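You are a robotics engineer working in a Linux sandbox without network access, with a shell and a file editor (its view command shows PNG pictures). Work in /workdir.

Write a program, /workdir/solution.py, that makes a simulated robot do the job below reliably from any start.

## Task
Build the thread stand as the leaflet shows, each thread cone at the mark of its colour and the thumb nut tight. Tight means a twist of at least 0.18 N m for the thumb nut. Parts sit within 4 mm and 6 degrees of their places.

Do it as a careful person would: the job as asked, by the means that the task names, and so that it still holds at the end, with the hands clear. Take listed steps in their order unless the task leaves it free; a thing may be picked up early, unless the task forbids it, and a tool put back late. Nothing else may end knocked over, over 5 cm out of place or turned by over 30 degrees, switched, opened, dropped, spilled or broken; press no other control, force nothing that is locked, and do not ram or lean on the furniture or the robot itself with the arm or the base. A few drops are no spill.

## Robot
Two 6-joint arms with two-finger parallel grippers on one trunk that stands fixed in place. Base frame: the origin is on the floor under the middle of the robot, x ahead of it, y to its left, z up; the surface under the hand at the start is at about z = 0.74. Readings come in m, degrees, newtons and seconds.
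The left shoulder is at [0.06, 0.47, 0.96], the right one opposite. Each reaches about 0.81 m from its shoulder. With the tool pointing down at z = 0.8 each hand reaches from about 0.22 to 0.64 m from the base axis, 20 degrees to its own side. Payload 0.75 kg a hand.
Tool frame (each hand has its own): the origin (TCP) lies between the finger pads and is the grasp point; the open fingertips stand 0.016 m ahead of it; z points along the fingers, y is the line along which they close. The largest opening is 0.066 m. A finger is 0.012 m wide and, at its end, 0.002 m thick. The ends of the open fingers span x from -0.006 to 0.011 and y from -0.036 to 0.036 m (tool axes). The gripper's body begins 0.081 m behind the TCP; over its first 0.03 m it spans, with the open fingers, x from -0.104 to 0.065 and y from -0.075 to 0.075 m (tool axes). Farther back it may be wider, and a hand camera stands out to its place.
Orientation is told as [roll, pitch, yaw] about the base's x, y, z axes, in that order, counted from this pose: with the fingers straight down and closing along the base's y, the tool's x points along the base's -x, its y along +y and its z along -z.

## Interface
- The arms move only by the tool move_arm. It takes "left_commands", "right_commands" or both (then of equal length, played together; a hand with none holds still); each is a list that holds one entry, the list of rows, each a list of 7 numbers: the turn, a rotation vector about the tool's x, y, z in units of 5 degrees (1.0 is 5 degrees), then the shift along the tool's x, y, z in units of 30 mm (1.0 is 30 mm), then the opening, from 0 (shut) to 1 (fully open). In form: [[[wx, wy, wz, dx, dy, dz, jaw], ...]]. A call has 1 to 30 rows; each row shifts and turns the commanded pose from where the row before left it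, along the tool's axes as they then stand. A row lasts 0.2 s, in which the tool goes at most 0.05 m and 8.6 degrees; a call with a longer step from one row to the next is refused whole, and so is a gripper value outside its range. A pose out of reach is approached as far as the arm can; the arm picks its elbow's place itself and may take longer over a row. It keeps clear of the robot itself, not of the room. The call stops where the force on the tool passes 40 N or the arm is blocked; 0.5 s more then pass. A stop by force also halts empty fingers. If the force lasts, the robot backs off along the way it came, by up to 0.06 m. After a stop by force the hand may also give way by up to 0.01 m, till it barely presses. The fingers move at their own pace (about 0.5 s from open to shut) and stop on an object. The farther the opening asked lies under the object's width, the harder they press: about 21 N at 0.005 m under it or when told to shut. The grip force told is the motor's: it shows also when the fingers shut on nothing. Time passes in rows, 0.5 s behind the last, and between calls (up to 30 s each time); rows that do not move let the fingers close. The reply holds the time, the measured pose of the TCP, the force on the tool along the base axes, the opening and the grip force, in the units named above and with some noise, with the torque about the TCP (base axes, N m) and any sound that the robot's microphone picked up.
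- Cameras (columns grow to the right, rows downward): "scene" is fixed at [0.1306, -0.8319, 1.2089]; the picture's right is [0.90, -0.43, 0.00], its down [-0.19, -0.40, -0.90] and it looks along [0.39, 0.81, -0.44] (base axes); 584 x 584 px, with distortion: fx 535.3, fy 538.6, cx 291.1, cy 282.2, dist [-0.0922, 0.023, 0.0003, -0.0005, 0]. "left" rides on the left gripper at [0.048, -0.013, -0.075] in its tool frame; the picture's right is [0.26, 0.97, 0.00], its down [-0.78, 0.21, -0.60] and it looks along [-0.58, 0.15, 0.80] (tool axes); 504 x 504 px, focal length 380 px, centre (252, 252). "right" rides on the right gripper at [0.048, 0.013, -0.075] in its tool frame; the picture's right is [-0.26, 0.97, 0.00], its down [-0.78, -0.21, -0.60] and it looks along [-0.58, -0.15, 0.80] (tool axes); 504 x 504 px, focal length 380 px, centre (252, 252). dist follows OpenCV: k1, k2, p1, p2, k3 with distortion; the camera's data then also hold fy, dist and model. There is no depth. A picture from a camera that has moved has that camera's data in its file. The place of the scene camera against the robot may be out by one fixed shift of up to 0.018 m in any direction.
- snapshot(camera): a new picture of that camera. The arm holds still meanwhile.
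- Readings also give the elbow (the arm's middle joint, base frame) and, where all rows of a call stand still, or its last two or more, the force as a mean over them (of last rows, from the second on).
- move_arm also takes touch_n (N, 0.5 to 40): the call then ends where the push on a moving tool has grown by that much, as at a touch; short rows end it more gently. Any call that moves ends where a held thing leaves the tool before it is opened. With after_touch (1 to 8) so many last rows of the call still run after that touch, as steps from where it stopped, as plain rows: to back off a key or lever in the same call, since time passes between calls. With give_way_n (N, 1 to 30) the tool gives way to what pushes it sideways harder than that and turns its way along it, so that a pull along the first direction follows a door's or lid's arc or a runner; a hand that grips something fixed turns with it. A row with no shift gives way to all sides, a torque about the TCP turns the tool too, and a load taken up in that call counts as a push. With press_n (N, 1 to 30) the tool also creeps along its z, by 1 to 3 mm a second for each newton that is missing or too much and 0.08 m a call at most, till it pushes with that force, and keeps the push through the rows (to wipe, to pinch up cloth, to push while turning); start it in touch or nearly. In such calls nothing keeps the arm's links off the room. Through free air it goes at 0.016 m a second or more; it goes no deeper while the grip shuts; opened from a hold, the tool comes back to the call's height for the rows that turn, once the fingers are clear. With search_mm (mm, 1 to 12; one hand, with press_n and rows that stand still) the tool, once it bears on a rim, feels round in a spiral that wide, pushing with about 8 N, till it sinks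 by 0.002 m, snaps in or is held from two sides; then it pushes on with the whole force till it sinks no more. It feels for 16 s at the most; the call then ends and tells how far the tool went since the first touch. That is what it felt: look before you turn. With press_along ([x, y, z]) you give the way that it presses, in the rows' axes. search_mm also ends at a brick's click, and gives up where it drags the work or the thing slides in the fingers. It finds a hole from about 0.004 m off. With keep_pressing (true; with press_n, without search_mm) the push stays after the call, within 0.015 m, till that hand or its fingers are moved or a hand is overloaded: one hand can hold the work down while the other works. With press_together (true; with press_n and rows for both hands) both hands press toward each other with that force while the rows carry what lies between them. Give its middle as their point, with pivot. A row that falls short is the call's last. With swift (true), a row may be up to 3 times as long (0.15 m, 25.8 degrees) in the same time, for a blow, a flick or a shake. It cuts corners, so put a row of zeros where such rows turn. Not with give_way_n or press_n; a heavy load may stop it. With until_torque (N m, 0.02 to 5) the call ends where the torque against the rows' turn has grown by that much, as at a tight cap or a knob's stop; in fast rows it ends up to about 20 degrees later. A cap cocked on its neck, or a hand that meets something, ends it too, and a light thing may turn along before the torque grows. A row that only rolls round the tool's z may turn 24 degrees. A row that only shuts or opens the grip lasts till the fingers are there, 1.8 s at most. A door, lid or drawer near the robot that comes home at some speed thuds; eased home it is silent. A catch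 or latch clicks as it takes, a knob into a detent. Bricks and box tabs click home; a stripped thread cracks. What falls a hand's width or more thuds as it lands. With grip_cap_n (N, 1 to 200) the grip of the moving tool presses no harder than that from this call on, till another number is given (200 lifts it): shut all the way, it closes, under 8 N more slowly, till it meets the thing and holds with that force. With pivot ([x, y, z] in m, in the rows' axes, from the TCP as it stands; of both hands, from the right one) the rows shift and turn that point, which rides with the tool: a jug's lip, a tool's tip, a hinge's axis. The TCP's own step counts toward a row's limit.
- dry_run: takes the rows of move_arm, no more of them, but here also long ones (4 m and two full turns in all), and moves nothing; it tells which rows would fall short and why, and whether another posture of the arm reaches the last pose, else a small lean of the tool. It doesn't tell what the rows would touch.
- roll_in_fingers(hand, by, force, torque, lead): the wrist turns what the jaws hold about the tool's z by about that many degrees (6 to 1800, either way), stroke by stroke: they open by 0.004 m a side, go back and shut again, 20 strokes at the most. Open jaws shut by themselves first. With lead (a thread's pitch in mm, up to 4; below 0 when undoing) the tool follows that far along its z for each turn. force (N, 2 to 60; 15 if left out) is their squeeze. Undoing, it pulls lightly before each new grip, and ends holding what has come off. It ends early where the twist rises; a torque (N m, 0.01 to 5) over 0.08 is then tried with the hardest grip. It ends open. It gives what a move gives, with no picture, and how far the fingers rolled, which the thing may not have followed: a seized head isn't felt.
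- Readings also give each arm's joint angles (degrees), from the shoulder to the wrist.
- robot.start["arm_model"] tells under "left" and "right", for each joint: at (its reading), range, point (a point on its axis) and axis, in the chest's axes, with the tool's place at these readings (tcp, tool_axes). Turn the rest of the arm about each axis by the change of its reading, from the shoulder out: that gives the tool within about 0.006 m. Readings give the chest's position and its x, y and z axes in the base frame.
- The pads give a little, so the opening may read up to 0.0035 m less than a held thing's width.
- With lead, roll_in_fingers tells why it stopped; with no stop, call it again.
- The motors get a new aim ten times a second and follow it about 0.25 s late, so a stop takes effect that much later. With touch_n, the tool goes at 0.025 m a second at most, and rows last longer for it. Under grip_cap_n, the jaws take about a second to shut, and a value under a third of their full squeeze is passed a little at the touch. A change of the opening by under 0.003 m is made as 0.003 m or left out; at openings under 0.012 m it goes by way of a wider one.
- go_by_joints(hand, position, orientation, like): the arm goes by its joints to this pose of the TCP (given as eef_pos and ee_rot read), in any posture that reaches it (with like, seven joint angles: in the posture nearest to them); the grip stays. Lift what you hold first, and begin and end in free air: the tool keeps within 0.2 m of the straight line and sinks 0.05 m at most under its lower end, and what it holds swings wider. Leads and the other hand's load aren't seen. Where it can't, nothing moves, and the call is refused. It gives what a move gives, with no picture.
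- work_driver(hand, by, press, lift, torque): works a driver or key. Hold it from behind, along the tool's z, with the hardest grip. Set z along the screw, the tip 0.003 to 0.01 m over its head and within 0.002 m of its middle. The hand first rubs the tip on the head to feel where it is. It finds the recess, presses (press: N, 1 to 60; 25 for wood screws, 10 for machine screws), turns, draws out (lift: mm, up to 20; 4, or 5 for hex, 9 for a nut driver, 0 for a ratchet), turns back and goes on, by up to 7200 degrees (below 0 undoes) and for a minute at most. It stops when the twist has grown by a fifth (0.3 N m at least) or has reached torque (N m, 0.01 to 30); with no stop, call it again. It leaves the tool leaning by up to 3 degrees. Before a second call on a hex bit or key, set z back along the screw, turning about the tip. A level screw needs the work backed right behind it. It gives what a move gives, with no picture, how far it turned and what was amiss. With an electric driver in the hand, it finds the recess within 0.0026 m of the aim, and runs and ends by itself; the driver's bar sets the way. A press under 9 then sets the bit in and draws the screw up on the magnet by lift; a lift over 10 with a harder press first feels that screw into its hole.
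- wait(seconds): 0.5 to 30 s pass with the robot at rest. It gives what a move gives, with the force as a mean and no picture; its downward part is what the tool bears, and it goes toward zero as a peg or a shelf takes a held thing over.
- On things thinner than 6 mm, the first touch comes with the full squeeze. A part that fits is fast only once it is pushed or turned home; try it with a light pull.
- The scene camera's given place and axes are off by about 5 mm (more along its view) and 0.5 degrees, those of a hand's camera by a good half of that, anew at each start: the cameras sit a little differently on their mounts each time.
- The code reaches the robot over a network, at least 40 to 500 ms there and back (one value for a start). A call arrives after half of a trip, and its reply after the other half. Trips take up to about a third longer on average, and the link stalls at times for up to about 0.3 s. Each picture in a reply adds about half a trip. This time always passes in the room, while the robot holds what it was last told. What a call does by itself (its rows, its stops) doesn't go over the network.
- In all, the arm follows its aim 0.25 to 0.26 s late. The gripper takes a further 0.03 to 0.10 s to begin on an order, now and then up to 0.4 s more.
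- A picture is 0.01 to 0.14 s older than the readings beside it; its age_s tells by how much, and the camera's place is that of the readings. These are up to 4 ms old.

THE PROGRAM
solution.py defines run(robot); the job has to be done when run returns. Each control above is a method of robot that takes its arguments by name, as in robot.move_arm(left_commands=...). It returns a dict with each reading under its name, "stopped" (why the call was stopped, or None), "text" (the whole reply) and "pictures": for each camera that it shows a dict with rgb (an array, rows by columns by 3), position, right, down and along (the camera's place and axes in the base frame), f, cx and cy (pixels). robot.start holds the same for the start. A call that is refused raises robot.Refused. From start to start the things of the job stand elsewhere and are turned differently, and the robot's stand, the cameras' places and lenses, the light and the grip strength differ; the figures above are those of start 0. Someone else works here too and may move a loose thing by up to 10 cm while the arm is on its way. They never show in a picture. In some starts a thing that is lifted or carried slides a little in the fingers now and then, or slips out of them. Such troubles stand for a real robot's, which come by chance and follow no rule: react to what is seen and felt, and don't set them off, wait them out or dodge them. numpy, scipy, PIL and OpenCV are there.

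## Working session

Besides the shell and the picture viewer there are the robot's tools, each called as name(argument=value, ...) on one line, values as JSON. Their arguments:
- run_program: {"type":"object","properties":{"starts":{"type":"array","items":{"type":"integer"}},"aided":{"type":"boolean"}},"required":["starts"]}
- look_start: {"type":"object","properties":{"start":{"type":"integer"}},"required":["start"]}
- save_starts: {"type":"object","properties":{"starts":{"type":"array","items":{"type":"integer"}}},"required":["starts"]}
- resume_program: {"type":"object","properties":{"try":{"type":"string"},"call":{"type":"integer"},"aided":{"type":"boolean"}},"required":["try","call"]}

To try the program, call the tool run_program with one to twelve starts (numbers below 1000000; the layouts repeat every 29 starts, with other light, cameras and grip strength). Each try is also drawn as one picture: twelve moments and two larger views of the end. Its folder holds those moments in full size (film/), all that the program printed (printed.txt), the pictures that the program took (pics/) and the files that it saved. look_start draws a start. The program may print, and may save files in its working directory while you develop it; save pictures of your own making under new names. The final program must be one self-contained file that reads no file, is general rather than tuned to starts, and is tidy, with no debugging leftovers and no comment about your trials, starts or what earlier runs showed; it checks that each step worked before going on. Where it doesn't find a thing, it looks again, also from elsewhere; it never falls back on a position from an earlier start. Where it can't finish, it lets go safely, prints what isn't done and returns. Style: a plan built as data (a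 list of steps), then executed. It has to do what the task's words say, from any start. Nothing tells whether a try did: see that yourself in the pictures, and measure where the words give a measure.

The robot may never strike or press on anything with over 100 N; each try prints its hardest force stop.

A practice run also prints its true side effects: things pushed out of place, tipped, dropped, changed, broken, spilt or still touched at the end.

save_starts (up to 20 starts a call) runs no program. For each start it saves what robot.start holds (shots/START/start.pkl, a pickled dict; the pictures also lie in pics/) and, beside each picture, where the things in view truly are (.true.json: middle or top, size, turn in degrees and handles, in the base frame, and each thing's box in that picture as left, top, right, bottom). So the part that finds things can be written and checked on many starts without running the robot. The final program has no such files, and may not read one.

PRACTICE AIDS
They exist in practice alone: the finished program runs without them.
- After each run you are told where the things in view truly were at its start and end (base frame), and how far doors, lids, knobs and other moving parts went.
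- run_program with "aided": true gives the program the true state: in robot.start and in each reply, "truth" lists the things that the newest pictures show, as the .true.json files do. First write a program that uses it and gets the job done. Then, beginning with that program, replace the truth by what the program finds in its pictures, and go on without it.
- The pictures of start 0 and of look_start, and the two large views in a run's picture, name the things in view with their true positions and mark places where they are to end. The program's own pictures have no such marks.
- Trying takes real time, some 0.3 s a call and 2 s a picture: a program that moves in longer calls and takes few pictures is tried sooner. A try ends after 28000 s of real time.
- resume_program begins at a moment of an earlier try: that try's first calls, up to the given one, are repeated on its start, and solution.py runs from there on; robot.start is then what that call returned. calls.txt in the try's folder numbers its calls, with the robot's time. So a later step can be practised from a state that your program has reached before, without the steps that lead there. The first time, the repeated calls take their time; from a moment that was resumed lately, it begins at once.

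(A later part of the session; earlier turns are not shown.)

```bash
cd /workdir && cat src/80_work.py src/85_drag.py
```

```text
# ------------------------------------------------------------------ handling parts

class Seat(namedtuple('Seat', 'x y z entry mate')):
    """A part's place in the base's frame (mm), the height at which its foot meets its mate, and that mate."""

    @property
    def pose(self):
        return frame(np.array(self[:3]) * MM)

    @property
    def depth(self):
        return (self.entry - self.z) * MM


def seat_for(name, boss=0):
    mast = {'lower mast': (12, SOCKET_TOP, None), 'upper mast': (107, 147, 'lower mast'),
            'guide arm': (204, 240, 'upper mast'), 'thumb nut': (226, 240, 'guide arm')}
    spool = {'pin': (12, BOSS_TOP), 'plate': (BOSS_TOP, 112)}
    return Seat(*SOCKET, *mast[name]) if name in mast else Seat(*BOSSES[boss], *spool.get(name, (40.8, 112)), None)


def lift_at(kind, seat):
    """How far the hand rises to be clear of a seat, with the part or without it."""
    return max(seat.depth, kind.top - kind.grip * MM) + 0.018


class Handler:
    """Picks parts up and puts them down."""

    def __init__(self, robot):
        self.robot, self.calibration, self.world = robot, Calibration(), World()
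        self.arms = {hand: Arm(robot, hand, self.calibration) for hand in SIDE}
        self.watch, self.planner = Watch(self.world, self.arms, self.calibration), Planner(self.world)

    @property
    def base(self):
        return self.world.one('base')

    def pick(self, thing, way, tool):
        """Grips a part in the given way and lifts it."""
        world, watch, kind, arm = self.world, self.watch, thing.kind, self.arms[way[0]]
        hover, seated = hover_for(kind), thing.host is self.base
        watch.use(arm)
        arm.jaw = 1.0
        self.planner.failed.append(tool)
        world.go(arm, raised(tool, hover))
        if not watch.fit(arm.look(), thing.host or thing, 10 * MM):
            (thing.host or thing).lost = True
            raise Trouble(f'the {kind.name} is not at its place')
        tool = min(tools_on(kind, thing.pose, *way[1:]), key=lambda option: norm(gap(option, tool)[3:]), default=tool)
        arm.jaw = opening_for(kind) / FULL_OPENING
        arm.settle(raised(tool, hover - 0.02), PAD, 2 * MM, 5 * MM, 2 * DEG)
        arm.line(raised(tool, 3 * MM))
        arm.settle(tool, PAD, 1.2 * MM, 1.0 * MM, 1.2 * DEG, 5)
        arm.in_hand = inv(arm.pose) @ thing.pose
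        arm.in_hand[1, 3] -= carry(arm.in_hand, UP * kind.grip * MM)[1]
        arm.grip(0)
        if not arm.grips(kind):
            arm.grip(opening_for(kind))
            arm.line(raised(tool, hover))
            (thing.host or thing).lost = True
            raise Trouble(f'the fingers missed the {kind.name}')
        arm.held, thing.held, thing.host, self.planner.failed = thing, True, None, []
        arm.line(raised(arm.pose, thing.seat.depth + 0.015 if seated else HOVER), 6 * MM, free=False)
        return arm

    def let_go(self, arm, lift):
        thing = arm.held
        thing.pose, thing.held, thing.lost, arm.held = arm.part, False, True, None
        arm.grip(opening_for(thing.kind))
        arm.line(raised(arm.pose, lift), 8 * MM)
        arm.grip(FULL_OPENING)

    def put_down(self, arm, pose):
        thing = arm.held
        self.world.go(arm, raised(self.planner.release_pose(arm, pose, HOVER), 0.6 * HOVER))
        self.watch.fit_held(arm.look(), arm)
        tool = self.planner.release_pose(arm, pose, HOVER)
        arm.settle(raised(tool, 6 * MM), arm.in_hand[:3, 3], 3 * MM, 2 * MM, 1.2 * DEG)
        arm.line(raised(tool, -1.5 * MM), 2 * MM, free=False)
        self.let_go(arm, HOVER)
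        thing.lost = not self.watch.fit(arm.look(), thing)
        if thing.lost:
            raise Trouble(f'the {thing.kind.name} is not where it was put')

    def set_down(self, arm):
        """Gets the held part out of the hand, at the nearest place that suits."""
        thing, rack = arm.held, self.world.one('rack')
        spots = sorted((pose for pose, _ in self.planner.spots(thing)), key=lambda T: norm(gap(T, arm.part)[:3]))
        holes = [rack.pose @ hole for name, hole in rack_holes() if name == thing.kind.name]
        holes = [hole for hole in holes if all(norm(hole[:3, 3] - other.place) > 0.01 for other in self.world.things)]
        for pose in holes + spots[:60:3]:
            with suppress(Trouble):
                self.planner.release_pose(arm, pose, HOVER)
                return self.put_down(arm, pose)
            if not arm.held:
                return

    def grips_at_seat(self, thing, seat, base):
        """The ways to hold a part at its seat; a steep one costs more than a stopover does."""
        grips = self.planner.grips(thing, base @ seat.pose, lift_at(thing.kind, seat))
        return {way: Grip(cost + 8 * (way[1] > thing.kind.tilt * DEG), tool) for way, (cost, tool) in grips.items()}

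    def set_aside(self, things, keep_out, base):
        """Moves the handiest of some parts to where it will be easy to take later."""
        options = [(thing, self.planner.grips(thing, thing.pose)) for thing in things]
        thing, here = min(options, key=lambda item: min((grip.cost for grip in item[1].values()), default=np.inf))
        if not here:
            things, room = self.planner.hindrances(things)
            if not things or len(keep_out) > 60:
                raise Trouble(f'the {thing.kind.name} cannot be reached')
            return self.set_aside(things, keep_out + [room] * 20, base)
        name, boss = thing.kind.name, 1 if thing.place[1] > 0 else 2
        boss = self.world.marks.index(name.split()[0]) if 'cone' in name else boss
        spot, way = self.planner.stopover(thing, here, self.grips_at_seat(thing, seat_for(name, boss), base), keep_out)
        self.put_down(self.pick(thing, way, here[way].tool), spot)

    def fetch(self, things, seat):
        """Picks up one of some like parts such that it can be brought to a seat, if need be by way of a stopover."""
        planner, kind = self.planner, things[0].kind
        for arm in self.arms.values():
            if arm.held in things:
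                return arm
        for _ in range(7):
            there = self.grips_at_seat(things[0], seat, self.base.pose)
            options = [(thing, planner.grips(thing, thing.pose)) for thing in things]
            thing, here = min(options, key=lambda option: (planner.match(option[1], there)[0], -len(option[1])))
            cost, way = planner.match(here, there)
            if not there:
                break
            if way and (cost < 7 + min(grip.cost for grip in there.values()) or not kind.stands):
                return self.pick(thing, way, here[way].tool)
            if here:
                spot, way = planner.stopover(thing, here, there)
                self.put_down(self.pick(thing, way, here[way].tool), spot)
            else:
                self.set_aside(things, [], self.base.pose)
        raise Trouble(f'the {kind.name} cannot be reached')

    def check_seat(self, thing, views=()):
        """Looks whether a part is on its mate, and whether it sits at its place there."""
        watch, seat, last, views = self.watch, thing.seat, thing.pose, list(views)
        for steep in (None, 50 * DEG, 30 * DEG, 60 * DEG):
            if steep:
                top = carry(self.base.pose @ seat.pose, UP * thing.kind.top * 0.7)
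                views = watch.look_at(watch.nearer(top), top, 0.17, steep, [thing])
            for view in views:
                thing.host = None
                if watch.fit(view, self.base, 4 * MM) is False:
                    continue
                thing.pose = self.base.pose @ seat.pose
                if watch.fit_alone(view, thing, spread(0.4, 2, 0.8, 1.5), seat.depth - 3 * MM):
                    last, thing.lost = thing.pose, False
                    off = gap(self.base.pose @ seat.pose, thing.pose)
                    thing.fitted = bool(norm(off[:2]) < 4 * MM and abs(off[2]) < 3.2 * MM)
                thing.pose, thing.host = last, None if thing.lost else self.base
                if thing.fitted:
                    return

    def recover(self):
        """After trouble: finds out what the hands still hold, and looks for what has gone astray."""
        for arm in self.arms.values():
            if arm.held:
                arm.grip(0)
                if arm.empty:
                    self.let_go(arm, 0.02)
            if arm.adrift:
                self.world.go_home(arm)
                arm.go_by_joints(arm.aim)
        for thing in self.world.things:
            if thing.lost and thing.seat and norm((thing.pose - self.base.pose @ thing.seat.pose)[:2, 3]) < 0.015:
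                self.check_seat(thing)
            if thing.lost:
                self.watch.search(thing)


class Hauler(Handler):
    """Slides the base, with both hands, to within the reach of both arms."""

    NUT_REACH, FRICTION = 0.53, 20.0

    def legs(self):
        """The ways, toward the robot and then sideways, to where the right hand stands upright over the socket."""
        start = levelled(self.base.pose)
        x = max(self.world.table[0][0] + 0.076, 0.29)
        ahead = x + SOCKET[0] * MM - shoulder('right')[0]
        y = min(shoulder('right')[1] + np.sqrt(self.NUT_REACH ** 2 - ahead ** 2), 0.0)
        corners = [start, frame([x, start[1, 3], TABLE]), frame([x, y, TABLE])]
        if abs(start[0, 3] - x) < 0.012 and abs(yaw_of(start)) < 8 * DEG:
            corners = corners[::2]
        return [[nudged(a, gap(a, b) * t) for t in np.linspace(0, 1, int(norm(gap(a, b)[:3]) / 0.008) + 2)]
                for a, b in zip(corners, corners[1:]) if norm(gap(a, b)[:3]) > 0.012]

    def grips_on_base(self, way):
        """For each hand, its pose on an outer boss in the base's frame, closing along the way if it can."""
        world, grips = self.world, {}
        skip = [thing for thing in world.things if thing.loose] + [self.base]
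        heading, balls = unit(gap(way[0], way[-1])[:3]), body_balls(0.04)
        for hand, boss in zip(SIDE, BOSSES[::3]):
            options = []
            for tilt, side in product(TILTS, np.arange(-90, 91, 15) * DEG):
                tool = tool_pose(np.array([*boss, 24]) * MM, side, tilt) @ frame(-PAD)
                placed = carry_balls(tool, balls)
                apart = (placed[:, 1] * SIDE[hand] - placed[:, 3]).min() > 0.02
                if apart and clearance(placed, self.base.kind.shape.solids).min() > -1.5 * MM:
                    cost = max(self.planner.easiest(hand, [pose @ tool], HOVER, balls, skip).cost
                               for pose in way[::8] + way[-1:])
                    options.append((cost + 12 * (tool[:3, 0] @ heading / np.cos(tilt)) ** 2, tilt, side, tool))
            cost, _, _, grips[hand] = min(options)
            if cost == np.inf:
                raise Trouble(f'the {hand} hand cannot reach the base')
        return grips

    def in_the_way(self, legs, grips):
        """The loose parts that the base or the hands would meet."""
        swept = [self.base.kind.shape.solids_at(pose)[0] for way in legs for pose in way[1:]]
        hands = np.concatenate([arm_balls(hand, joints_for(hand, pose @ tool), body_balls(0.045))
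                                for way, tools in zip(legs, grips) for hand, tool in tools.items()
                                for pose in way[::2] + way[-1:]])
        return [thing for thing in self.world.things if thing.loose and (
            clearance(carry_balls(thing.pose, thing.kind.shape.balls(0)), swept).min() < 0.015
            or clearance(hands, self.world.solids_of([thing])).min() < 0.012)]

    def clear_way(self, legs, grips):
        keep_out = [Solid(pose, np.array([0.075, 0.175, 0.1]), False)
                    for way in legs for pose in way[::2] + way[-1:]]
        for _ in range(14):
            things = self.in_the_way(legs, grips)
            if not things:
                return
            self.set_aside(things, keep_out, legs[-1][-1])
        raise Trouble('the way of the base is not clear')

    def take_boss(self, arm, grip):
        arm.jaw = 1.0
        self.world.go(arm, raised(self.base.pose @ grip, HOVER))
        if not self.watch.fit(arm.look(), self.base):
            self.base.lost = True
            raise Trouble('the base is not at its place')
        tool = self.base.pose @ grip
        arm.jaw = 0.04 / FULL_OPENING
        arm.settle(raised(tool, 0.6 * HOVER), PAD, 2 * MM, 5 * MM, 2 * DEG)
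        arm.line(raised(tool, 3 * MM))
        arm.settle(tool, PAD, 1.5 * MM, 1.5 * MM, 1.5 * DEG, 4)
        arm.grip(0)
        if abs(arm.width - 0.0225) > 4 * MM:
            raise Trouble('the fingers missed the base')

    def move_both(self, aims):
        rows = {hand + '_commands': [arm.rows(aims[hand], 2)[0]] for hand, arm in self.arms.items()}
        reply = self.robot.move_arm(**rows)
        for hand, arm in self.arms.items():
            arm.note(reply, aims[hand][-1])
        if reply['stopped']:
            raise Trouble(f"the arms were stopped: {reply['stopped']}")

    def drag(self, way):
        """Slides the base with both hands. The soft arms pull ahead by what friction holds back."""
        holds = {hand: inv(way[0]) @ arm.pose for hand, arm in self.arms.items()}
        widths = np.array([arm.width for arm in self.arms.values()])
        pulls, extras = ({hand: np.zeros(6) for hand in SIDE} for _ in range(2))
        for k in list(range(1, len(way), 3)) + [len(way) - 1] * 2:
            poses, aims = (way[k:k + 3] + way[-1:] * 3)[:3], {}
            for hand, arm in self.arms.items():
                heading = unit((poses[-1] @ holds[hand] - way[k - 1] @ holds[hand])[:3, 3])
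                pull = np.r_[self.FRICTION / 2 * heading, 0, 0, 0] + extras[hand]
                aims[hand] = arm.aims([joints_for(hand, pose @ holds[hand]) for pose in poses],
                                      np.linspace(pulls[hand], pull, 4)[1:])
                pulls[hand] = pull
            self.move_both(aims)
            for hand, arm in self.arms.items():
                J = jacobian(hand, arm.q)[:2]
                lag = (poses[-1] @ holds[hand] - arm.pose)[:2, 3]
                extras[hand][:2] = np.clip(extras[hand][:2] + 0.4 * np.linalg.solve(J / STIFFNESS @ J.T, lag), -10, 10)
            left, right = (carry(arm.pose, PAD) for arm in self.arms.values())
            row = frame([*(left + right)[:2] / 2, TABLE], rot_z(np.arctan2(*(left - right)[:2] * [-1, 1])))
            self.world.shift(self.base, row @ frame([-BOSSES[0][0] * MM, 0, 0]))
            if abs(widths - [arm.width for arm in self.arms.values()]).max() > 1.2 * MM:
                break
        self.move_both({hand: arm.aims([arm.q] * 4, np.linspace(pulls[hand], 0, 5)[1:])
                        for hand, arm in self.arms.items()})

    def release(self):
        low = [arm for arm in self.arms.values() if arm.pose[2, 3] < TABLE + 0.07]
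        for arm in low:
            arm.grip(0.04)
        for arm in low:
            arm.line(raised(arm.pose, HOVER))
            arm.grip(FULL_OPENING)

    def bring_base(self):
        for _ in range(8):
            legs = self.legs()
            if not legs:
                break
            grips = [self.grips_on_base(way) for way in legs]
            self.clear_way(legs, grips)
            for arm in self.arms.values():
                self.world.go_home(arm)
            try:
                for hand, arm in self.arms.items():
                    self.take_boss(arm, grips[0][hand])
                self.drag((self.legs() or legs)[0])
            finally:
                self.release()
            if not self.watch.fit(self.arms['right'].look(), self.base, 15 * MM):
                self.watch.search(self.base)
        for arm in self.arms.values():
            self.watch.calibrate(arm, 3)
```

```bash
cd /workdir && cat src/87_fit.py src/90_plan.py; cat full.py rec.py mk.py
```

```text
class Fitter(Hauler):
    """Fits parts to the stand."""

    HOPS = [(0, 0), (0, 0), (1.5, 0), (-1.5, 0), (0, 1.5), (0, -1.5), (2, 2), (-2, -2), (2, -2), (-2, 2)]
    PUSH, TIGHT, NUT_CAUGHT = 7.0, 0.18, 7 * MM

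    def measure(self, arm):
        """Measures the held part and the stand in one picture."""
        view = arm.look()
        self.watch.fit_held(view, arm)
        if self.watch.fit(view, self.base, 4 * MM) is False and not self.watch.fit(view, self.base, 20 * MM):
            self.base.lost = True
            raise Trouble('the base is not at its place')

    def end_pose(self, arm, seat):
        """The pose that the held part is to end in."""
        pose = self.base.pose @ seat.pose
        if seat.mate:
            mate = self.world.one(seat.mate)
            lean = carry(mate.pose, UP * (seat.entry - mate.seat.z) * MM)
            pose = frame([*lean[:2], pose[2, 3]], rot_z(yaw_of(mate.pose)))
        return self.planner.release_pose(arm, pose, seat.depth + 0.01) @ arm.in_hand

    def waiting_pose(self, arm, seat):
        """The tool's pose over a seat. A pin waits to one side, where its tip shows against the plain base."""
        tool = raised(self.end_pose(arm, seat), seat.depth + 0.015) @ inv(arm.in_hand)
        if arm.held.kind.name == 'pin':
            eye, tip = (tool @ camera_mount(arm.hand))[:3, 3], (tool @ arm.in_hand)[:3, 3]
            behind = eye + (tip - eye) * (eye[2] - TABLE - 0.012) / (eye[2] - tip[2])
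            plain = carry(self.base.pose, np.array([[seat.x + 5, seat.y + y, 12] for y in (-32, 32)]) * MM)
            tool[:3, 3] += min(plain - behind, key=norm)
        return tool

    def height_over(self, arm, pose):
        return arm.part[2, 3] - pose[2, 3]

    def wiggle(self, arm, pose):
        """Pushes the held part down while its foot circles and it twists a little."""
        here = raised(pose, self.height_over(arm, pose) - MM)
        twist = (3 if arm.held.kind.turns else 10) * DEG
        poses = [nudged(here, np.r_[r * np.cos(a), r * np.sin(a), 0, 0, 0, r / (1.5 * MM) * twist * np.sin(1.5 * a)])
                 for a, r in zip(np.arange(16) * np.pi / 3, np.r_[0, 0, [1.5 * MM] * 12, 0, 0])]
        arm.push(poses, self.PUSH * np.r_[0.4, 0.7, [1] * 13, 0.5])

    def sink(self, arm, pose, start, end):
        """Lowers the held part from one height over its end pose to another, unless it is blocked."""
        entered = max(start - 0.009, end)
        for height in np.linspace(entered, end, int(np.ceil((entered - end) / 0.016)) + 1):
            arm.line(raised(pose, height - 2.5 * MM) @ inv(arm.in_hand), 3 * MM, free=False)
            for _ in range(2):
                if self.height_over(arm, pose) > height + 3 * MM:
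                    self.wiggle(arm, pose)
            if self.height_over(arm, pose) > height + 3 * MM:
                break

    def try_entry(self, arm, seat, pose, end):
        """Lowers the held part onto its mate; tells whether it is then seen to be nearly down."""
        arm.settle(raised(pose, seat.depth + 4 * MM) @ inv(arm.in_hand), arm.in_hand[:3, 3], tries=7)
        self.sink(arm, pose, seat.depth + 4 * MM, end)
        for again in (True, False):
            felt = self.height_over(arm, pose)
            self.watch.fit_held(arm.look(), arm)
            height = self.height_over(arm, pose)
            if norm(gap(pose, arm.part)[:2]) > 7 * MM or arm.part[2, 2] < np.cos(9 * DEG):
                return False
            if height < end + 4 * MM:
                return True
            if again and felt + 2 * MM < height < seat.depth - 3 * MM:
                self.sink(arm, pose, height, end)
            else:
                return False

    def insert(self, arm, seat, end=0.0):
        """Brings the held part into or onto its mate, down to `end` above its seat."""
        clear = seat.depth + 0.015
        for hop in self.HOPS[:4 if arm.held.kind.stands else None]:
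            self.world.go(arm, self.waiting_pose(arm, seat))
            self.measure(arm)
            pose = nudged(self.end_pose(arm, seat), np.r_[np.array(hop) * MM, 0, 0, 0, 0])
            if norm(gap(pose, arm.part)[:2]) > 5 * MM:
                arm.line(raised(pose, clear - 3 * MM) @ inv(arm.in_hand), 8 * MM)
            arm.held.seat = seat
            try:
                if self.try_entry(arm, seat, pose, end):
                    return pose
            except Trouble:
                if not arm.empty:
                    arm.line(raised(arm.pose, max(0, clear - self.height_over(arm, pose))), 4 * MM, free=False)
                raise
            arm.line(raised(arm.pose, clear - self.height_over(arm, pose)), 4 * MM, free=False)
        kind = arm.held.kind
        if kind.stands:
            self.set_down(arm)
        raise Trouble(f'the {kind.name} does not go in')

    def mount(self, name, boss=0):
        if name == 'cone':
            name = self.world.marks[boss] + ' cone'
        seat, things = seat_for(name, boss), self.world.all(name)
        things = [thing for thing in things if thing.seat == seat] or [thing for thing in things if not thing.seat]
        if things[0].fitted:
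            return
        arm = self.fetch(things, seat)
        thing, pose = arm.held, self.insert(arm, seat)
        arm.push([pose] * 9, self.PUSH * np.array([0.2, 0.4, 0.6, 0.8, 1, 1, 0.6, 0.3, 0]))
        self.let_go(arm, lift_at(thing.kind, seat))
        self.check_seat(thing, [arm.look()])
        if not thing.fitted:
            raise Trouble(f'the {name} does not sit at its place')

    def start_nut(self, nut, seat):
        """Sets the nut on the end of its stud, and keeps the hand there."""
        arm = self.fetch([nut], seat)
        pose = self.insert(arm, seat, self.NUT_CAUGHT)
        self.wiggle(arm, pose)
        nut.pose, nut.held, nut.host, arm.held = raised(pose, self.height_over(arm, pose)), False, self.base, None
        return arm

    def return_to_nut(self, nut):
        way, grip = min(self.planner.grips(nut, nut.pose, 0.025, product(SIDE, [0.0], [0.0])).items(),
                        key=lambda item: item[1].cost)
        arm = self.arms[way[0]]
        self.watch.look_from(arm, raised(grip.tool, 0.025))
        arm.settle(raised(grip.tool, 0.02), PAD * UP, 2 * MM, 3 * MM, 1.5 * DEG)
        arm.line(raised(grip.tool, 4 * MM), 4 * MM)
        return arm

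    def regrip_nut(self, arm, nut):
        """Opens, swings the wrist back, measures the nut and grips it again."""
        arm.grip(opening_for(nut.kind))
        arm.roll(-150 * DEG - arm.aim[5])
        if not self.watch.fit_alone(arm.look(), nut, spread(1.5, 2, 0.5, 0.1)):
            nut.lost, nut.host = True, None
            raise Trouble('the thumb nut is not on its stud')
        tool = frame(carry(nut.pose, UP * (nut.kind.grip * MM + PAD[2] + MM)),
                     rot_z(yaw_of(arm.pose @ frame(R=FINGERS_DOWN))) @ FINGERS_DOWN)
        arm.settle(tool, PAD * UP, 1.0 * MM, 1.0 * MM, 1.2 * DEG, 4)
        arm.in_hand = inv(arm.pose) @ nut.pose
        arm.grip(0)
        if not arm.grips(nut.kind):
            raise Trouble('the fingers missed the thumb nut')

    def tighten(self, arm, running):
        """Turns on in small steps until the twist is ample or the fingers slip; gives the twist."""
        twists = [0.0, 0.0]
        arm.follow([arm.q], free=False)
        while len(twists) < 14 and sorted(twists)[-2] < 1.6 * self.TIGHT:
            twists.append((arm.roll(7 * DEG) or 0) - running)
        arm.roll(arm.motors[5] - arm.aim[5])
        return sorted(twists)[-2]

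    def screw_on(self, name):
        """Runs the nut down stroke by stroke, and tightens it."""
        seat, nut = seat_for(name), self.world.one(name)
        arm = self.return_to_nut(nut) if nut.host else self.start_nut(nut, seat)
        running, twist = [], 0.0
        try:
            for _ in range(24):
                self.regrip_nut(arm, nut)
                height = nut.place[2] - (self.base.pose @ seat.pose)[2, 3]
                if height > self.NUT_CAUGHT - 1.5 * MM:
                    arm.push([arm.part] * 2, [2, 4])
                torque = arm.roll(230 * DEG, until_torque=0.2)
                nut.pose = raised(nut.pose, -0.6 * MM)
                if torque is not None and height > 2 * MM:
                    running.append(torque)
                if height < (4.5 * MM if torque is None else 0.5 * MM):
                    twist = self.tighten(arm, np.median(running or [0.12]))
                    if twist > 1.15 * self.TIGHT:
                        break
        finally:
            arm.grip(opening_for(nut.kind))
            arm.line(raised(arm.pose, 0.025), 5 * MM, free=False)
            arm.grip(FULL_OPENING)
        self.check_seat(nut, [arm.look()])
        if twist < self.TIGHT or not nut.fitted:
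            raise Trouble('the thumb nut is not tight')
        print(f'The thumb nut took a twist of about {twist:.2f} N m.')


# ------------------------------------------------------------------ the job

class Worker(Fitter):
    def look_around(self):
        for arm in self.arms.values():
            arm.go_by_joints(arm.home)
        for arm in self.arms.values():
            self.watch.calibrate(arm, 6)
        self.watch.survey()

    def stand_clear(self):
        for arm in self.arms.values():
            self.world.go_home(arm)


Step = namedtuple('Step', 'words action arguments')

PLAN = [
    Step('find the parts', Worker.look_around, ()),
    Step('slide the base within reach', Worker.bring_base, ()),
    *[Step(f'pin {boss + 1}', Worker.mount, ('pin', boss)) for boss in (0, 1, 2, 3)],
    *[Step(f'plate {boss + 1}', Worker.mount, ('plate', boss)) for boss in (0, 1, 2, 3)],
    *[Step(f'holder {boss + 1}', Worker.mount, ('holder', boss)) for boss in (3, 2, 1, 0)],
    *[Step(f'cone {boss + 1}', Worker.mount, ('cone', boss)) for boss in (3, 2, 1, 0)],
    Step('lower mast', Worker.mount, ('lower mast',)),
    Step('upper mast', Worker.mount, ('upper mast',)),
    Step('guide arm', Worker.mount, ('guide arm',)),
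    Step('thumb nut', Worker.screw_on, ('thumb nut',)),
    Step('hands clear', Worker.stand_clear, ()),
]
TRIES = 6


def carry_out(worker, step):
    for _ in range(TRIES):
        try:
            worker.recover()
            step.action(worker, *step.arguments)
            return True
        except (Trouble, worker.robot.Refused) as trouble:
            print(f'{step.words}: {trouble}')
    return False
def run(robot):
    k,done=begin(robot)
    try:
        for i,step in list(enumerate(PLAN))[done or 0:STOP]:
            log('STEP',i,step.words); TAG[0]=STEP[0]=step.words
            if not carry_out(k,step): log('FAILED',step.words); save_state('failed',i); break
            save_state('s%d'%(i+1),i+1)
        else: log('ALL DONE', 'grip %.1f'%GRIP[0])
    except Exception: log(traceback.format_exc())
    dump()
GRIP=[0]
def t_grip(s,r,p,w):
    if p is not True and w==0: GRIP[0]=s.reply[s.hand+'_grasp_force']
trace(Arm,'grip',t_grip)
STOP=99
TRIES=3

import pickle,time,traceback,base64,zlib
np.set_printoptions(precision=1,suppress=True,linewidth=200)
import resource; VF=open('views.pkl','wb'); VIEWS=[]; TAG=['']; LOGF=open('dev.txt','w'); NC=[0]; T0=time.time()
def log(*a): print('[%d]'%NC[0],*a,file=LOGF,flush=True)
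U6=np.array([MM]*3+[DEG]*3)
_look=Arm.look
def _rec(self):
    v=_look(self); w=WK[0].world
    pickle.dump(dict(tag=TAG[0],hand=self.hand,f=v.focal,pose=v.pose,doubt=v.doubt,width=self.width,mount=self.calibration.mount(self.hand),tool=self.pose,motors=self.motors,
      held=self.held and self.held.kind.name,in_hand=self.in_hand,things=things_of(w),call=NC[0],table=w.table),VF); VF.flush(); v.n=len(VIEWS); VIEWS.append(0); return v
Arm.look=_rec
WK=[None]
def things_of(w): return [(t.kind.name,t.pose,w.things.index(t.host) if t.host else -1,t.held,t.seat and tuple(t.seat),t.lost,t.fitted) for t in w.things]
def dump(**k): pickle.dump(dict(cal=WK[0].calibration.__dict__,**k),open('end.pkl','wb'))
class Counting:
    def __init__(s,r): s.r=r; s.start=r.start; s.Refused=r.Refused; s.last=r.start
    def __getattr__(s,n):
        def f(**k):
            NC[0]+=1; o=getattr(s.r,n)(**k)
            if 'left_eef_pos' in o: s.last=o
            if o.get('truth'): check_truth(o['truth'])
            if o.get('stopped'): log('STOPPED',n,o['stopped'],*[a.calibration.tool(h,joints_for(h,read_pose(o,h)))[:3,3]/MM for h,a in WK[0].arms.items() if h+'_commands' in k])
            if 'out of reach' in o.get('text',''): log('CLIPPED',[l for l in o['text'].split('\n') if 'reach' in l])
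            for l in o.get('text','').split('\n'):
                if 'sound' in l.lower() or 'heard' in l.lower(): log('SOUND',l[:200])
            return o
        return f
def save_state(name,extra=None):
    k=WK[0]; w=k.world
    S=dict(cal=k.calibration.__dict__,things=things_of(w),table=w.table,known=w.known,marks=w.marks,call=NC[0],extra=extra,
      arms={h:(a.aim,a.bias,a.jaw,w.things.index(a.held) if a.held else -1,a.in_hand,a.motors,a.width) for h,a in k.arms.items()})
    pickle.dump(S,open('state_%s.pkl'%name,'wb')); log('state',name,'t=%.0f real=%.0f cpu=%.0f mb=%.0f'%(k.robot.last['t'],time.time()-T0,time.process_time(),resource.getrusage(resource.RUSAGE_SELF).ru_maxrss/1e3))
def load_state(k,S):
    w=k.world; k.calibration.__dict__.update(S['cal']); w.table,w.known=S['table'],S['known']; NC[0]=S['call']
    w.things[:]=[Thing(KINDS[r[0]],r[1],None,r[4] and Seat(*r[4]) if len(r)>4 else None,r[3],len(r)>4 and r[5],r[6] if len(r)>6 else bool(r[4])) for r in S['things']]; w.marks=S.get('marks',COLOURS)
    for t,r in zip(w.things,S['things']):
        t.host=w.things[r[2]] if r[2]>=0 else None
        if len(r)==4 and t.host is w.things[0]: t.seat=seat_for(t.kind.name,int(np.argmin([abs(b[1]*MM-carry(inv(w.things[0].pose),t.place)[1]) for b in BOSSES])))
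    for h,a in k.arms.items():
        a.aim,a.bias,a.jaw,i,a.in_hand,a.motors,a.width=S['arms'][h]; a.held=w.things[i] if i>=0 else None
    return S['extra']
def trace(cls,name,f):
    old=getattr(cls,name)
    def new(self,*a,**k):
        pre=f(self,None,True,*a,**k)
        try: r=old(self,*a,**k)
        except Trouble as e: log('  trouble in',name,':',e); raise
        f(self,r,(pre,),*a,**k); return r
    setattr(cls,name,new)
FITS=[]
_fi=Fit.__init__
def _fit(self,*a,**k): _fi(self,*a,**k); FITS[:]=[self]
Fit.__init__=_fit
def t_fit(s,r,p,view,thing,*a):
    if p is True: return thing.pose
    log('  fit',thing.kind.name,'v%d'%view.n,r,'sup %.2f n %d'%(FITS[0].support,FITS[0].count),gap(p[0],FITS[0].pose)/U6)
def t_loose(s,r,p,*a):
    if p is not True: FITS[:]=[r]
trace(Watch,'fit_loose',t_loose)
def t_held(s,r,p,view,arm):
    if p is True: return arm.in_hand
    P=carry(inv(p[0]),PAD); d=(carry(FITS[0].pose,P)-PAD)/MM; a=gap(p[0],FITS[0].pose)[3:]/DEG
    log('  held v%d'%view.n,r,'sup %.2f n %d'%(FITS[0].support,FITS[0].count),d,a,'SLID '+arm.held.kind.name if r and (norm(d)>4 or norm(a)>4) else '')
def t_pick(s,r,p,thing,way,tool):
    if p is True: TAG[0]='pick '+thing.kind.name; log('pick',thing.kind.name,way[0],'tilt %d side %d'%(round(way[1]/DEG),way[2]/DEG),thing.place/MM,'q',joints_for(way[0],tool)/DEG)
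    else: log('  width %.1f'%(r.width/MM),'in hand',r.in_hand[:3,3]/MM)
def t_settle(s,r,p,goal,*a,**k):
    if p is True: return NC[0]
    log('  settle',NC[0]-p[0],'calls miss %.1f'%(r/MM),gap(s.pose,goal)/U6)
def t_line(s,r,p,goal,*a,**k):
    if p is not True: log('  line short',gap(s.pose,goal)/U6,'F',np.array(s.reply[s.hand+'_force']))
def t_alone(s,r,p,view,thing,*a):
    if p is True: return thing.pose
    log('  alone',thing.kind.name,'v%d'%view.n,r,'sup %.2f n %d'%(FITS[0].support,FITS[0].count),gap(p[0],FITS[0].pose)/U6)
def t_wig(s,r,p,arm,pose):
    if p is True: return s.height_over(arm,pose)
    log('  wiggle %.1f -> %.1f'%(p[0]/MM,s.height_over(arm,pose)/MM))
def t_ins(s,r,p,arm,*a):
    if p is not True: log('  inserted at %.1f'%(s.height_over(arm,r)/MM))
def t_entry(s,r,p,arm,seat,pose,end):
    if p is not True and not r: log('  NO ENTRY',arm.held.kind.name,gap(pose,arm.part)/U6)
trace(Fitter,'try_entry',t_entry)
def t_push(s,r,p,poses,force):
    if p is not True and np.ndim(force)==0: log('  sink short',gap(s.part,poses[-1])/U6)
trace(Arm,'push',t_push)
def t_like(s,r,p,views,thing,area):
    if p is not True and r[0]<.72 and r[0]>.4: log('  likeliest',thing.kind.name,'%.2f'%r[0],r[1][:3,3]/MM)
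trace(Watch,'likeliest',t_like)
def t_roll(s,r,p,a,**k):
    if p is not True and a>0: log('  roll %d'%(a/DEG),r and round(r,2))
def t_put(s,r,p,arm,pose):
    if p is True: log('  put down at',pose[:3,3]/MM)
def t_search(s,r,p,thing):
    if p is True: TAG[0]='search '+thing.kind.name; log('search',thing.kind.name,thing.place/MM)
    else: log('  found at',thing.place/MM,thing.pose[:3,2])
for c,n,f in ((Watch,'fit',t_fit),(Watch,'fit_held',t_held),(Watch,'fit_alone',t_alone),(Watch,'search',t_search),(Handler,'pick',t_pick),(Handler,'put_down',t_put),(Arm,'settle',t_settle),(Arm,'line',t_line),(Arm,'roll',t_roll),(Fitter,'wiggle',t_wig),(Fitter,'insert',t_ins)): trace(c,n,f)
_print=print
def print(*a,**k):
    if k: _print(*a,**k)
    else: log('PRINT',*a)
def begin(robot):
    k=WK[0]=Worker(Counting(robot))
    SS=[pickle.loads(zlib.decompress(base64.b64decode(x))) for x in STATE]
    return k,(load_state(k,min(SS,key=lambda S:sum(norm(S['arms'][h][5]-a.motors) for h,a in k.arms.items()))) if SS else None)
def t_both(s,r,p,aims):
    if p is not True: log('  both',*[np.r_[a.pose[:3,3]/MM,a.width/MM,a.reply[h+'_force']] for h,a in s.arms.items()])
trace(Hauler,'move_both',t_both)
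def t_follow(s,r,p,path,*a,**k):
    if p is True: return s.q
    if len(path)==1 and DEEP: log('     step asked',(path[0]-p[0])/DEG*10,'got',(s.q-p[0])/DEG*10,'bias',s.bias/DEG*10)
DEEP=False
trace(Arm,'follow',t_follow)

def t_clear(s,r,p,*a):
    if p is True: return NC[0]
    if NC[0]>p[0]: save_state('cleared')
trace(Hauler,'clear_way',t_clear)

NAMES={'thread stand base':'base','spool pin':'pin','spool plate':'plate','cone holder':'holder','thread guide':'guide arm','pin block':'rack'}
SAID={}; STEP=['']
def check_truth(truth):
    k=WK[0]; w=k.world
    if not w.known: return
    for t in truth:
        n=NAMES.get(t['name'],t['name'].replace('thread ',''))
        if n=='leaflet' or not w.all(n): continue
        c=np.array(t['centre']); D=KINDS[n].shape.data[:,:3]; mid=(D.min(0)+D.max(0))/2
        if n=='pin': mid=UP*.05
        if 'cone' in n or n=='base': mid=UP*D[:,2].max()/2
        if n=='base' and 'slide' in STEP[0]: continue
        P={x:x.pose for x in w.all(n)}
        for a in k.arms.values():
            if a.held in P: P[a.held]=a.calibration.tool(a.hand,joints_for(a.hand,read_pose(k.robot.last,a.hand)))@a.in_hand
        x=min(P,key=lambda x:norm(carry(P[x],mid)-c)); d=c-carry(P[x],mid)
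        if n=='rack': d[2]=0
        if (norm(d)>(.012 if x.held else .013) or (t['tilt']>8 and not x.held)) and norm(SAID.get(x,np.zeros(3))-d)>.008:
            SAID[x]=d; log('TRUTH',n,'held' if x.held else '',c/MM,'off',d/MM,'tilt',t['tilt'],'yaw',t['yaw'])
# python mk.py script.py [run state]...  -> solution.py
import sys,glob,base64,zlib,pickle
src=''.join(open(f).read() for f in sorted(glob.glob('/workdir/src/*.py')))
st=[]
for r,n in zip(sys.argv[2::2],sys.argv[3::2]):
    f=glob.glob(f'/workdir/runs/{r}*/state_{n}.pkl')[0]; b=open(f,'rb').read(); st.append(base64.b64encode(zlib.compress(b)).decode()); print(f,'call',pickle.loads(b)['call'])
open('/workdir/solution.py','w').write(src+'\nSTATE=%r\n'%st+open('/workdir/rec.py').read()+open(sys.argv[1]).read())
compile(open('/workdir/solution.py').read(),'s','exec')
```

```bash
cd /workdir && cat dev.py t21.py t26.py t28.py p1.py | cut -c1-260 | head -220; cat ev.sh fn.sh; ls runs | tail -30
```

```text
import glob,pickle,json,sys,time
for f in sorted(glob.glob('/workdir/src/*.py')): exec(compile(open(f).read(),f,'exec'))
from mont import mont
np.set_printoptions(precision=3,suppress=True,linewidth=200)
def campose(p): 
    U,_,V=np.linalg.svd(np.array([p['right'],p['down'],p['along']]).T); return frame(p['position'],U@V)
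def draw(view,items,crop=None,z=2):
    im=cv2.resize(view.rgb[...,::-1].clip(0,255).astype('uint8'),None,fx=z,fy=z,interpolation=cv2.INTER_CUBIC)
    for k,(sh,T) in enumerate(items):
        for u in view.outline(sh,T)[1]:
            cv2.circle(im,tuple(np.int32(((u+.5)*z-.5)*8)),5,[(0,255,0),(255,0,255),(0,255,255),(255,255,0)][k%4],-1,cv2.LINE_AA,3)
    if crop:
        c=np.int32(view.project(np.array(crop[0]))*z); r=crop[1]*z; c=np.clip(c,r,im.shape[0]-r)
        im=im[c[1]-r:c[1]+r,c[0]-r:c[0]+r]
    return im[::-1,::-1].copy()
def shots(log):
    out=[]
    for t,r in pickle.load(open(log,'rb')):
        if 'left_eef_pos' in r: last=r
        if t.startswith('snap'):
            h=t.split()[1]; out.append((h,last,r['pictures'][h],r.get('truth')))
    return out
def refine(build,g,obs,sig,iters=4,cov=spread(5,5,3,3),reach=2.0,names=None):
    """obs: list of [view,pose]; refines shape parameters g (mm) with prior sig"""
    g=np.array(g,float); g0=g.copy(); sig=np.maximum(np.broadcast_to(sig,g.shape),1e-4); G=[o[1] for o in obs]
    for it in range(iters):
        sh=build(g); D=[]
        for i in range(len(g)):
            for e in (1e-3,-1e-3):
                s2=build(g+e*np.eye(len(g))[i])
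                if len(s2.data)==len(sh.data): break
            D.append((s2.data[:,:3]-sh.data[:,:3])/e)
        D=np.array(D); H=np.diag(1/sig**2); b=(g0-g)/sig**2; sup=[]
        for o,gs in zip(obs,G):
            v=o[0]; f=Fit(v,sh,gs,cov,o[1],(reach+1,reach,1.5)); o[1]=T=f.pose; sup.append(f.support)
            idx=sh.seen_from(carry(inv(T),v.pose[:3,3])); idx=idx[v.shows(carry(T,sh.data[idx,:3]))]
            P,uv,n,pa,w=v.outline(sh,T)
            if len(uv)<8: continue
            off,wo=v.edges(uv,n,pa,reach)
            gr=np.stack([((v.project(P+1e-5*e)-uv)*n).sum(1)/1e-5 for e in np.eye(3)],1)
            J=np.c_[gr,np.cross(P-T[:3,3],gr)]; K=((D[:,idx]@T[:3,:3].T)*gr).sum(2).T
            w=w*wo**2/(1+(off/(reach*.6))**2)**2
            sft=lever(gs[:3,3]-v.pose[:3,3]); pr=inv(cov+sft@v.doubt@sft.T)
            A=inv(J.T@(J*w[:,None])+pr); C=K.T@(J*w[:,None])
            H+=K.T@(K*w[:,None])-C@A@C.T; b+=K.T@(w*off)-C@A@(J.T@(w*off)+pr@gap(T,gs))
        g=g+np.linalg.solve(H,b)
    sd=np.sqrt(np.diag(inv(H)))
    print('support %.2f'%np.mean(sup),' '.join('%s=%.2f(%.2f)'%(n,a,b) for n,a,b in zip(names.split(',') if names else range(99),g,sd)))
    return g
def plot(series,xl,yl,w=440,h=300,title='',line=False):
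    im=np.full((h,w,3),255,np.uint8); f=lambda x,y:(int((x-xl[0])/(xl[1]-xl[0])*(w-1)),int((yl[1]-y)/(yl[1]-yl[0])*(h-1)))
    st=10**np.floor(np.log10((yl[1]-yl[0])/2.5)); st*=5 if (yl[1]-yl[0])/st>14 else 1
    for y in np.arange(np.ceil(yl[0]/st)*st,yl[1],st): cv2.line(im,f(xl[0],y),f(xl[1],y),(215,)*3); cv2.putText(im,'%g'%round(y,3),f(xl[0],y),0,.35,(90,)*3)
    cv2.line(im,f(0,yl[0]),f(0,yl[1]),(215,)*3); cv2.putText(im,title,(40,14),0,.5,(0,0,0))
    for k,(x,y) in enumerate(series):
        c=[(0,0,220),(220,0,0),(0,150,0),(0,150,220),(200,0,200),(0,0,0)][k%6]; P=[f(a,b) for a,b in zip(x,y)]
        for p in P: cv2.circle(im,p,2,c,-1)
        if line: cv2.polylines(im,[np.int32(P)],False,c,1)
    return im
import os
def rundir(run): return sorted(d for d in glob.glob(f'/workdir/runs/{run}*') if '_start' not in run or d.endswith(run))[0]
def load(run):
    dr=rundir(run); f=open(dr+'/views.pkl','rb'); D=pickle.load(f)
    if 'views' in D: return D
    V=[D]
    while True:
        try: V.append(pickle.load(f))
        except Exception: break
    P=sorted([p for p in glob.glob(dr+'/pics/*.png') if not os.path.basename(p).startswith('000')],key=lambda p:int(os.path.basename(p).split('_')[0]))
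    for d,p in zip(V,P[-len(V):] if len(P)>len(V)+1 else P): d['file']=p
    E=dr+'/end.pkl' if os.path.exists(dr+'/end.pkl') else max(glob.glob(dr+'/state_*.pkl'),key=os.path.getmtime,default=None)
    return dict(views=V,cal=E and pickle.load(open(E,'rb'))['cal'])
def view_of(d):
    pic=dict(d['pic'],rgb=cv2.imdecode(d['pic']['rgb'],1)) if 'pic' in d else dict(f=d['f'],cx=252,cy=252,rgb=cv2.imread(d['file'])[...,::-1])
    v=View(pic,d['hand'],d['motors'],finger_mask(d['mount'],d['width'])); v.pose,v.doubt=d['pose'],d['doubt']; v.tag=d['tag']; v.d=d; return v
def tri(obs):
    A=np.zeros((3,3)); b=np.zeros(3)
    for v,uv in obs: r=v.ray(uv); M=np.eye(3)-np.outer(r,r); A+=M; b+=M@v.pose[:3,3]
    p=np.linalg.solve(A,b); return (p-[0,0,TABLE])/MM,round(max(norm(v.project(p)-uv) for v,uv in obs),1)
import copy as copymod
def moved(s,T):
    s=copymod.deepcopy(s); R=T[:3,:3]; s.data[:,:3]=carry(T,s.data[:,:3])
    for i in (3,6,9,12): s.data[:,i:i+3]=s.data[:,i:i+3]@R.T
    s.blocks=[(f@R.T,o+(f@R.T)@T[:3,3]) for f,o in s.blocks]; return s
def fitpart(build,names,g,sig,views,T,psig=(5,5,4,.01,.01,.01),reaches=(5,4,3,2,1.5),crop=70,z=3,mid=.02):
    n=len(g); G=np.r_[g,np.zeros(6)]; U=[MM]*3+[DEG]*3
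    b=lambda G:moved(build(G[:n]),nudged(frame(R=T[:3,:3]),G[n:]*U))
    for v in views: v.doubt=spread(.3,.3,.05,.05)
    import io,contextlib
    for r in reaches:
        with contextlib.redirect_stdout(io.StringIO()) as o: G=refine(b,G,[[v,frame(T[:3,3])] for v in views],np.r_[np.broadcast_to(sig,n),psig],2,spread(.01,.01,.001,.001),r,names+',x,y,z,lx,ly,yaw')
    print(o.getvalue(),end=''); P=nudged(T,G[n:]*U)
    return [draw(v,[(build(G[:n]),P)],(carry(P,[0,0,mid]),crop),z) for v in views]
def load_views(run):
    D=load(run); cal=Calibration(); cal.__dict__.update(D['cal'])
    for d in D['views']: d['pose']=cal.camera(d['hand'],d['motors'])[0]; d['doubt']=cal.doubt(d['hand'],d['motors']); d['mount']=cal.mount(d['hand'])
    return D,cal,[view_of(d) for d in D['views']]
def world_of(d):
    w=World(); w.things=[Thing(KINDS[r[0]],r[1],None,r[4] and Seat(*r[4]) if len(r)>4 else None,r[3]) for r in d['things']]
    for t,r in zip(w.things,d['things']): t.host=w.things[r[2]] if r[2]>=0 else None
    for t in w.things:
        if t.held: t.pose=d['tool']@d['in_hand']
    return w
def show(run,idx=None,z=1,cols=4,s=1,over=True,out='v/a.png'):
    D=load(run); ims=[]
    for i in (range(len(D['views'])) if idx is None else idx):
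        d=D['views'][i]; v=view_of(d); w=world_of(d); items=[]
        if over:
            items=[(w.shape_of(t),t.pose) for t in w.things if t.host is None and t.kind.name!='leaflet']
        im=draw(v,items,z=z); cv2.putText(im,'%d %s'%(i,d['tag']),(5,15),0,.5,(255,255,255)); ims.append(im)
    mont(ims,out,cols,s)
def crops(items,r=70,z=3,cols=4,s=1,out='v/a.png',both=True):
    """items: (run, view index); crops around the held part's middle"""
    ims=[]
    for run,i in items:
        d=load(run)['views'][i]; v=view_of(d); w=world_of(d); h=[t for t in w.things if t.held][0]
        c=(carry(h.pose,UP*h.kind.top*.25),r)
        ims.append(draw(v,[(h.kind.shape,h.pose)],c,z)); cv2.putText(ims[-1],'%s %d'%(run,i),(5,15),0,.5,(255,255,255))
        if both: ims.append(draw(v,[],c,z))
    mont(ims,out,cols,s)
from dev import *
class R: start=pickle.load(open('shots/0/start.pkl','rb'))
def worker(run,name):
    S=pickle.load(open(glob.glob(f'runs/{run}*/state_{name}.pkl')[0],'rb')); k=Worker(R); w=k.world
    k.calibration.__dict__.update(S['cal']); w.table,w.known=S['table'],S['known']
    w.things[:]=[Thing(KINDS[r[0]],r[1],None,r[4] and Seat(*r[4]) if len(r)>4 else None,r[3],False,r[6] if len(r)>6 else bool(r[4])) for r in S['things']]; w.marks=S.get('marks',COLOURS)
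    for t,r in zip(w.things,S['things']): t.host=w.things[r[2]] if r[2]>=0 else None
    for h,a in k.arms.items(): a.aim,a.bias,a.jaw,i,a.in_hand,a.motors,a.width=S['arms'][h]; a.held=w.things[i] if i>=0 else None
    return k
if __name__=='__main__':
  for run in ('014_start0','014_start20'):
    k=worker(run,'survey'); t0=time.time(); H=k; legs=H.legs(); G=[H.grips_on_base(w) for w in legs]
    for way,g in zip(legs,G): print(len(way),way[0][:2,3],way[-1][:2,3],{h:np.degrees([np.arccos(-T[2,2]),np.arctan2(-T[1,0],-T[0,0])]) for h,T in g.items()},time.time()-t0)
    def pick(thing,how,tool): print(' park',thing.kind.name,thing.place,how[0],np.degrees(how[1:])); return thing
    def put(thing,spot): print('   to',spot[:2,3],yaw_of(spot)/DEG,time.time()-t0); thing.pose=spot
    k.pick,k.put_down=pick,put; H.clear_way(legs,G)
from dev import *
from t21 import R
import json
NAMES={'thread stand base':'base','spool pin':'pin','spool plate':'plate','cone holder':'holder','thread guide':'guide arm','pin block':'rack'}
LAST=[]
_c=confirm
def confirm(*a,**k):
    r=_c(*a,**k); LAST.append(r); return r
import dev; dev.confirm=confirm
for s in map(int,sys.argv[1:]):
    run=f'027_start{s}'; D=load(run); S=pickle.load(open(f'runs/{run}/state_s1.pkl','rb')); cal=Calibration(); cal.__dict__.update(S['cal'])
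    vs=[cal.place(view_of(d)) for d in D['views'] if d['call']<=S['call']][-26:]
    k=Worker(R); w=k.world; W=k.watch; w.table=S['table']; w.things=[Thing(KINDS['base'],S['things'][0][1])]; out=[]
    for kind in KINDS.values():
        while kind.stands and len(w.all(kind.name))<kind.count:
            LAST.clear(); ok=W.enter(vs,kind); su=sorted([r[0] for r in LAST])[::-1]
            out.append('%s%s %.2f'%(kind.name[:4],'' if ok else '!',su[0] if su else 0))
            if not ok: break
    print(s,len(vs),'; '.join(out))
from dev import *
import types
def heldfit(run,i,ref=None):
    D=load(run); d=D['views'][i]; v=view_of(d); w=world_of(d); cal=Calibration(); cal.__dict__.update(D['cal'])
    h=[t for t in w.things if t.held][0]; ih=D['views'][ref or i]['in_hand']
    arm=types.SimpleNamespace(hand=d['hand'],in_hand=ih,held=h,part=None); W=Watch(w,{},cal); F=[]
    old=W.fit_loose
    def fl(*a): F.append(old(*a)); return F[-1]
    W.fit_loose=fl; t=time.time(); ok=W.fit_held(v,arm); f=F[0]
    P=carry(inv(ih),PAD)
    print(run,i,h.kind.name,ok,'sup %.2f'%f.support,'slide',(carry(f.pose,P)-PAD)/MM,'turn',gap(ih,f.pose)[3:]/DEG,'%.2fs'%(time.time()-t))
    v.pose=cal.mount(d['hand']); im=draw(v,[(h.kind.shape,f.pose)],z=1); return im
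if __name__=='__main__':
    np.set_printoptions(precision=1)
    ims=[heldfit('027_start5',i,86) for i in (86,87,88,89)]+[heldfit('027_start1',i,54) for i in (54,56)]+[heldfit('027_start3',i,64) for i in (64,66)]
    mont(ims,'v/a.png',4,.9)
import re
def sub(f,a,b,n=1):
    p='/workdir/src/'+f; s=open(p).read(); assert s.count(a)>=1,(f,a); assert n==0 or s.count(a)==n,(f,a,s.count(a)); open(p,'w').write(s.replace(a,b))
def between(f,a,b,new):
    p='/workdir/src/'+f; s=open(p).read(); i=s.index(a); j=s.index(b,i+1) if b else len(s); open(p,'w').write(s[:i]+new+s[j:])
#!/bin/bash
# ev.sh run : the notable events of each start
for d in $(ls -dv runs/$1*); do echo "== $d $(grep ' state ' $d/dev.txt | tail -1)"; awk '/ STEP /{st=$0; sub(/^\[[0-9]+\] STEP [0-9]+ /,"",st)} /PRINT|SLID|NO ENTRY|TRUTH|STOPPED|CLIPPED|SOUND|FAILED|DONE|Error|search|found at/{ if ($0 !~ /torque grew|trouble in|TRUTH base/) print $0}' $d/dev.txt | sed 's/  */ /g; s/\[ /[/g; s/move_arm stopped in //; s/; the commanded.*//' | cut -c1-${2:-130} | head -${3:-14}; done
seg () 
{ 
    awk -v a=$2 -v b=$3 '{n=substr($1,2)+0} n>=a&&n<=b' runs/$1/dev.txt | sed 's/ sd \[.*//; s/  */ /g; s/\[ /[/g; s/move_arm stopped in //; s/; the commanded.*//' | grep -v "${4:-xxxx}" | cut -c1-${5:-125}
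}
018_start0
019_start0
020_start0
021_start0
022_start0
023_start0
024_start0
025_start0
026_start10
026_start2
026_start5
027_start1
027_start10
027_start11
027_start3
027_start4
027_start5
027_start6
027_start7
028_start3
029_start12
029_start14
029_start15
029_start16
029_start18
029_start19
029_start21
029_start22
029_start23
029_start24
```

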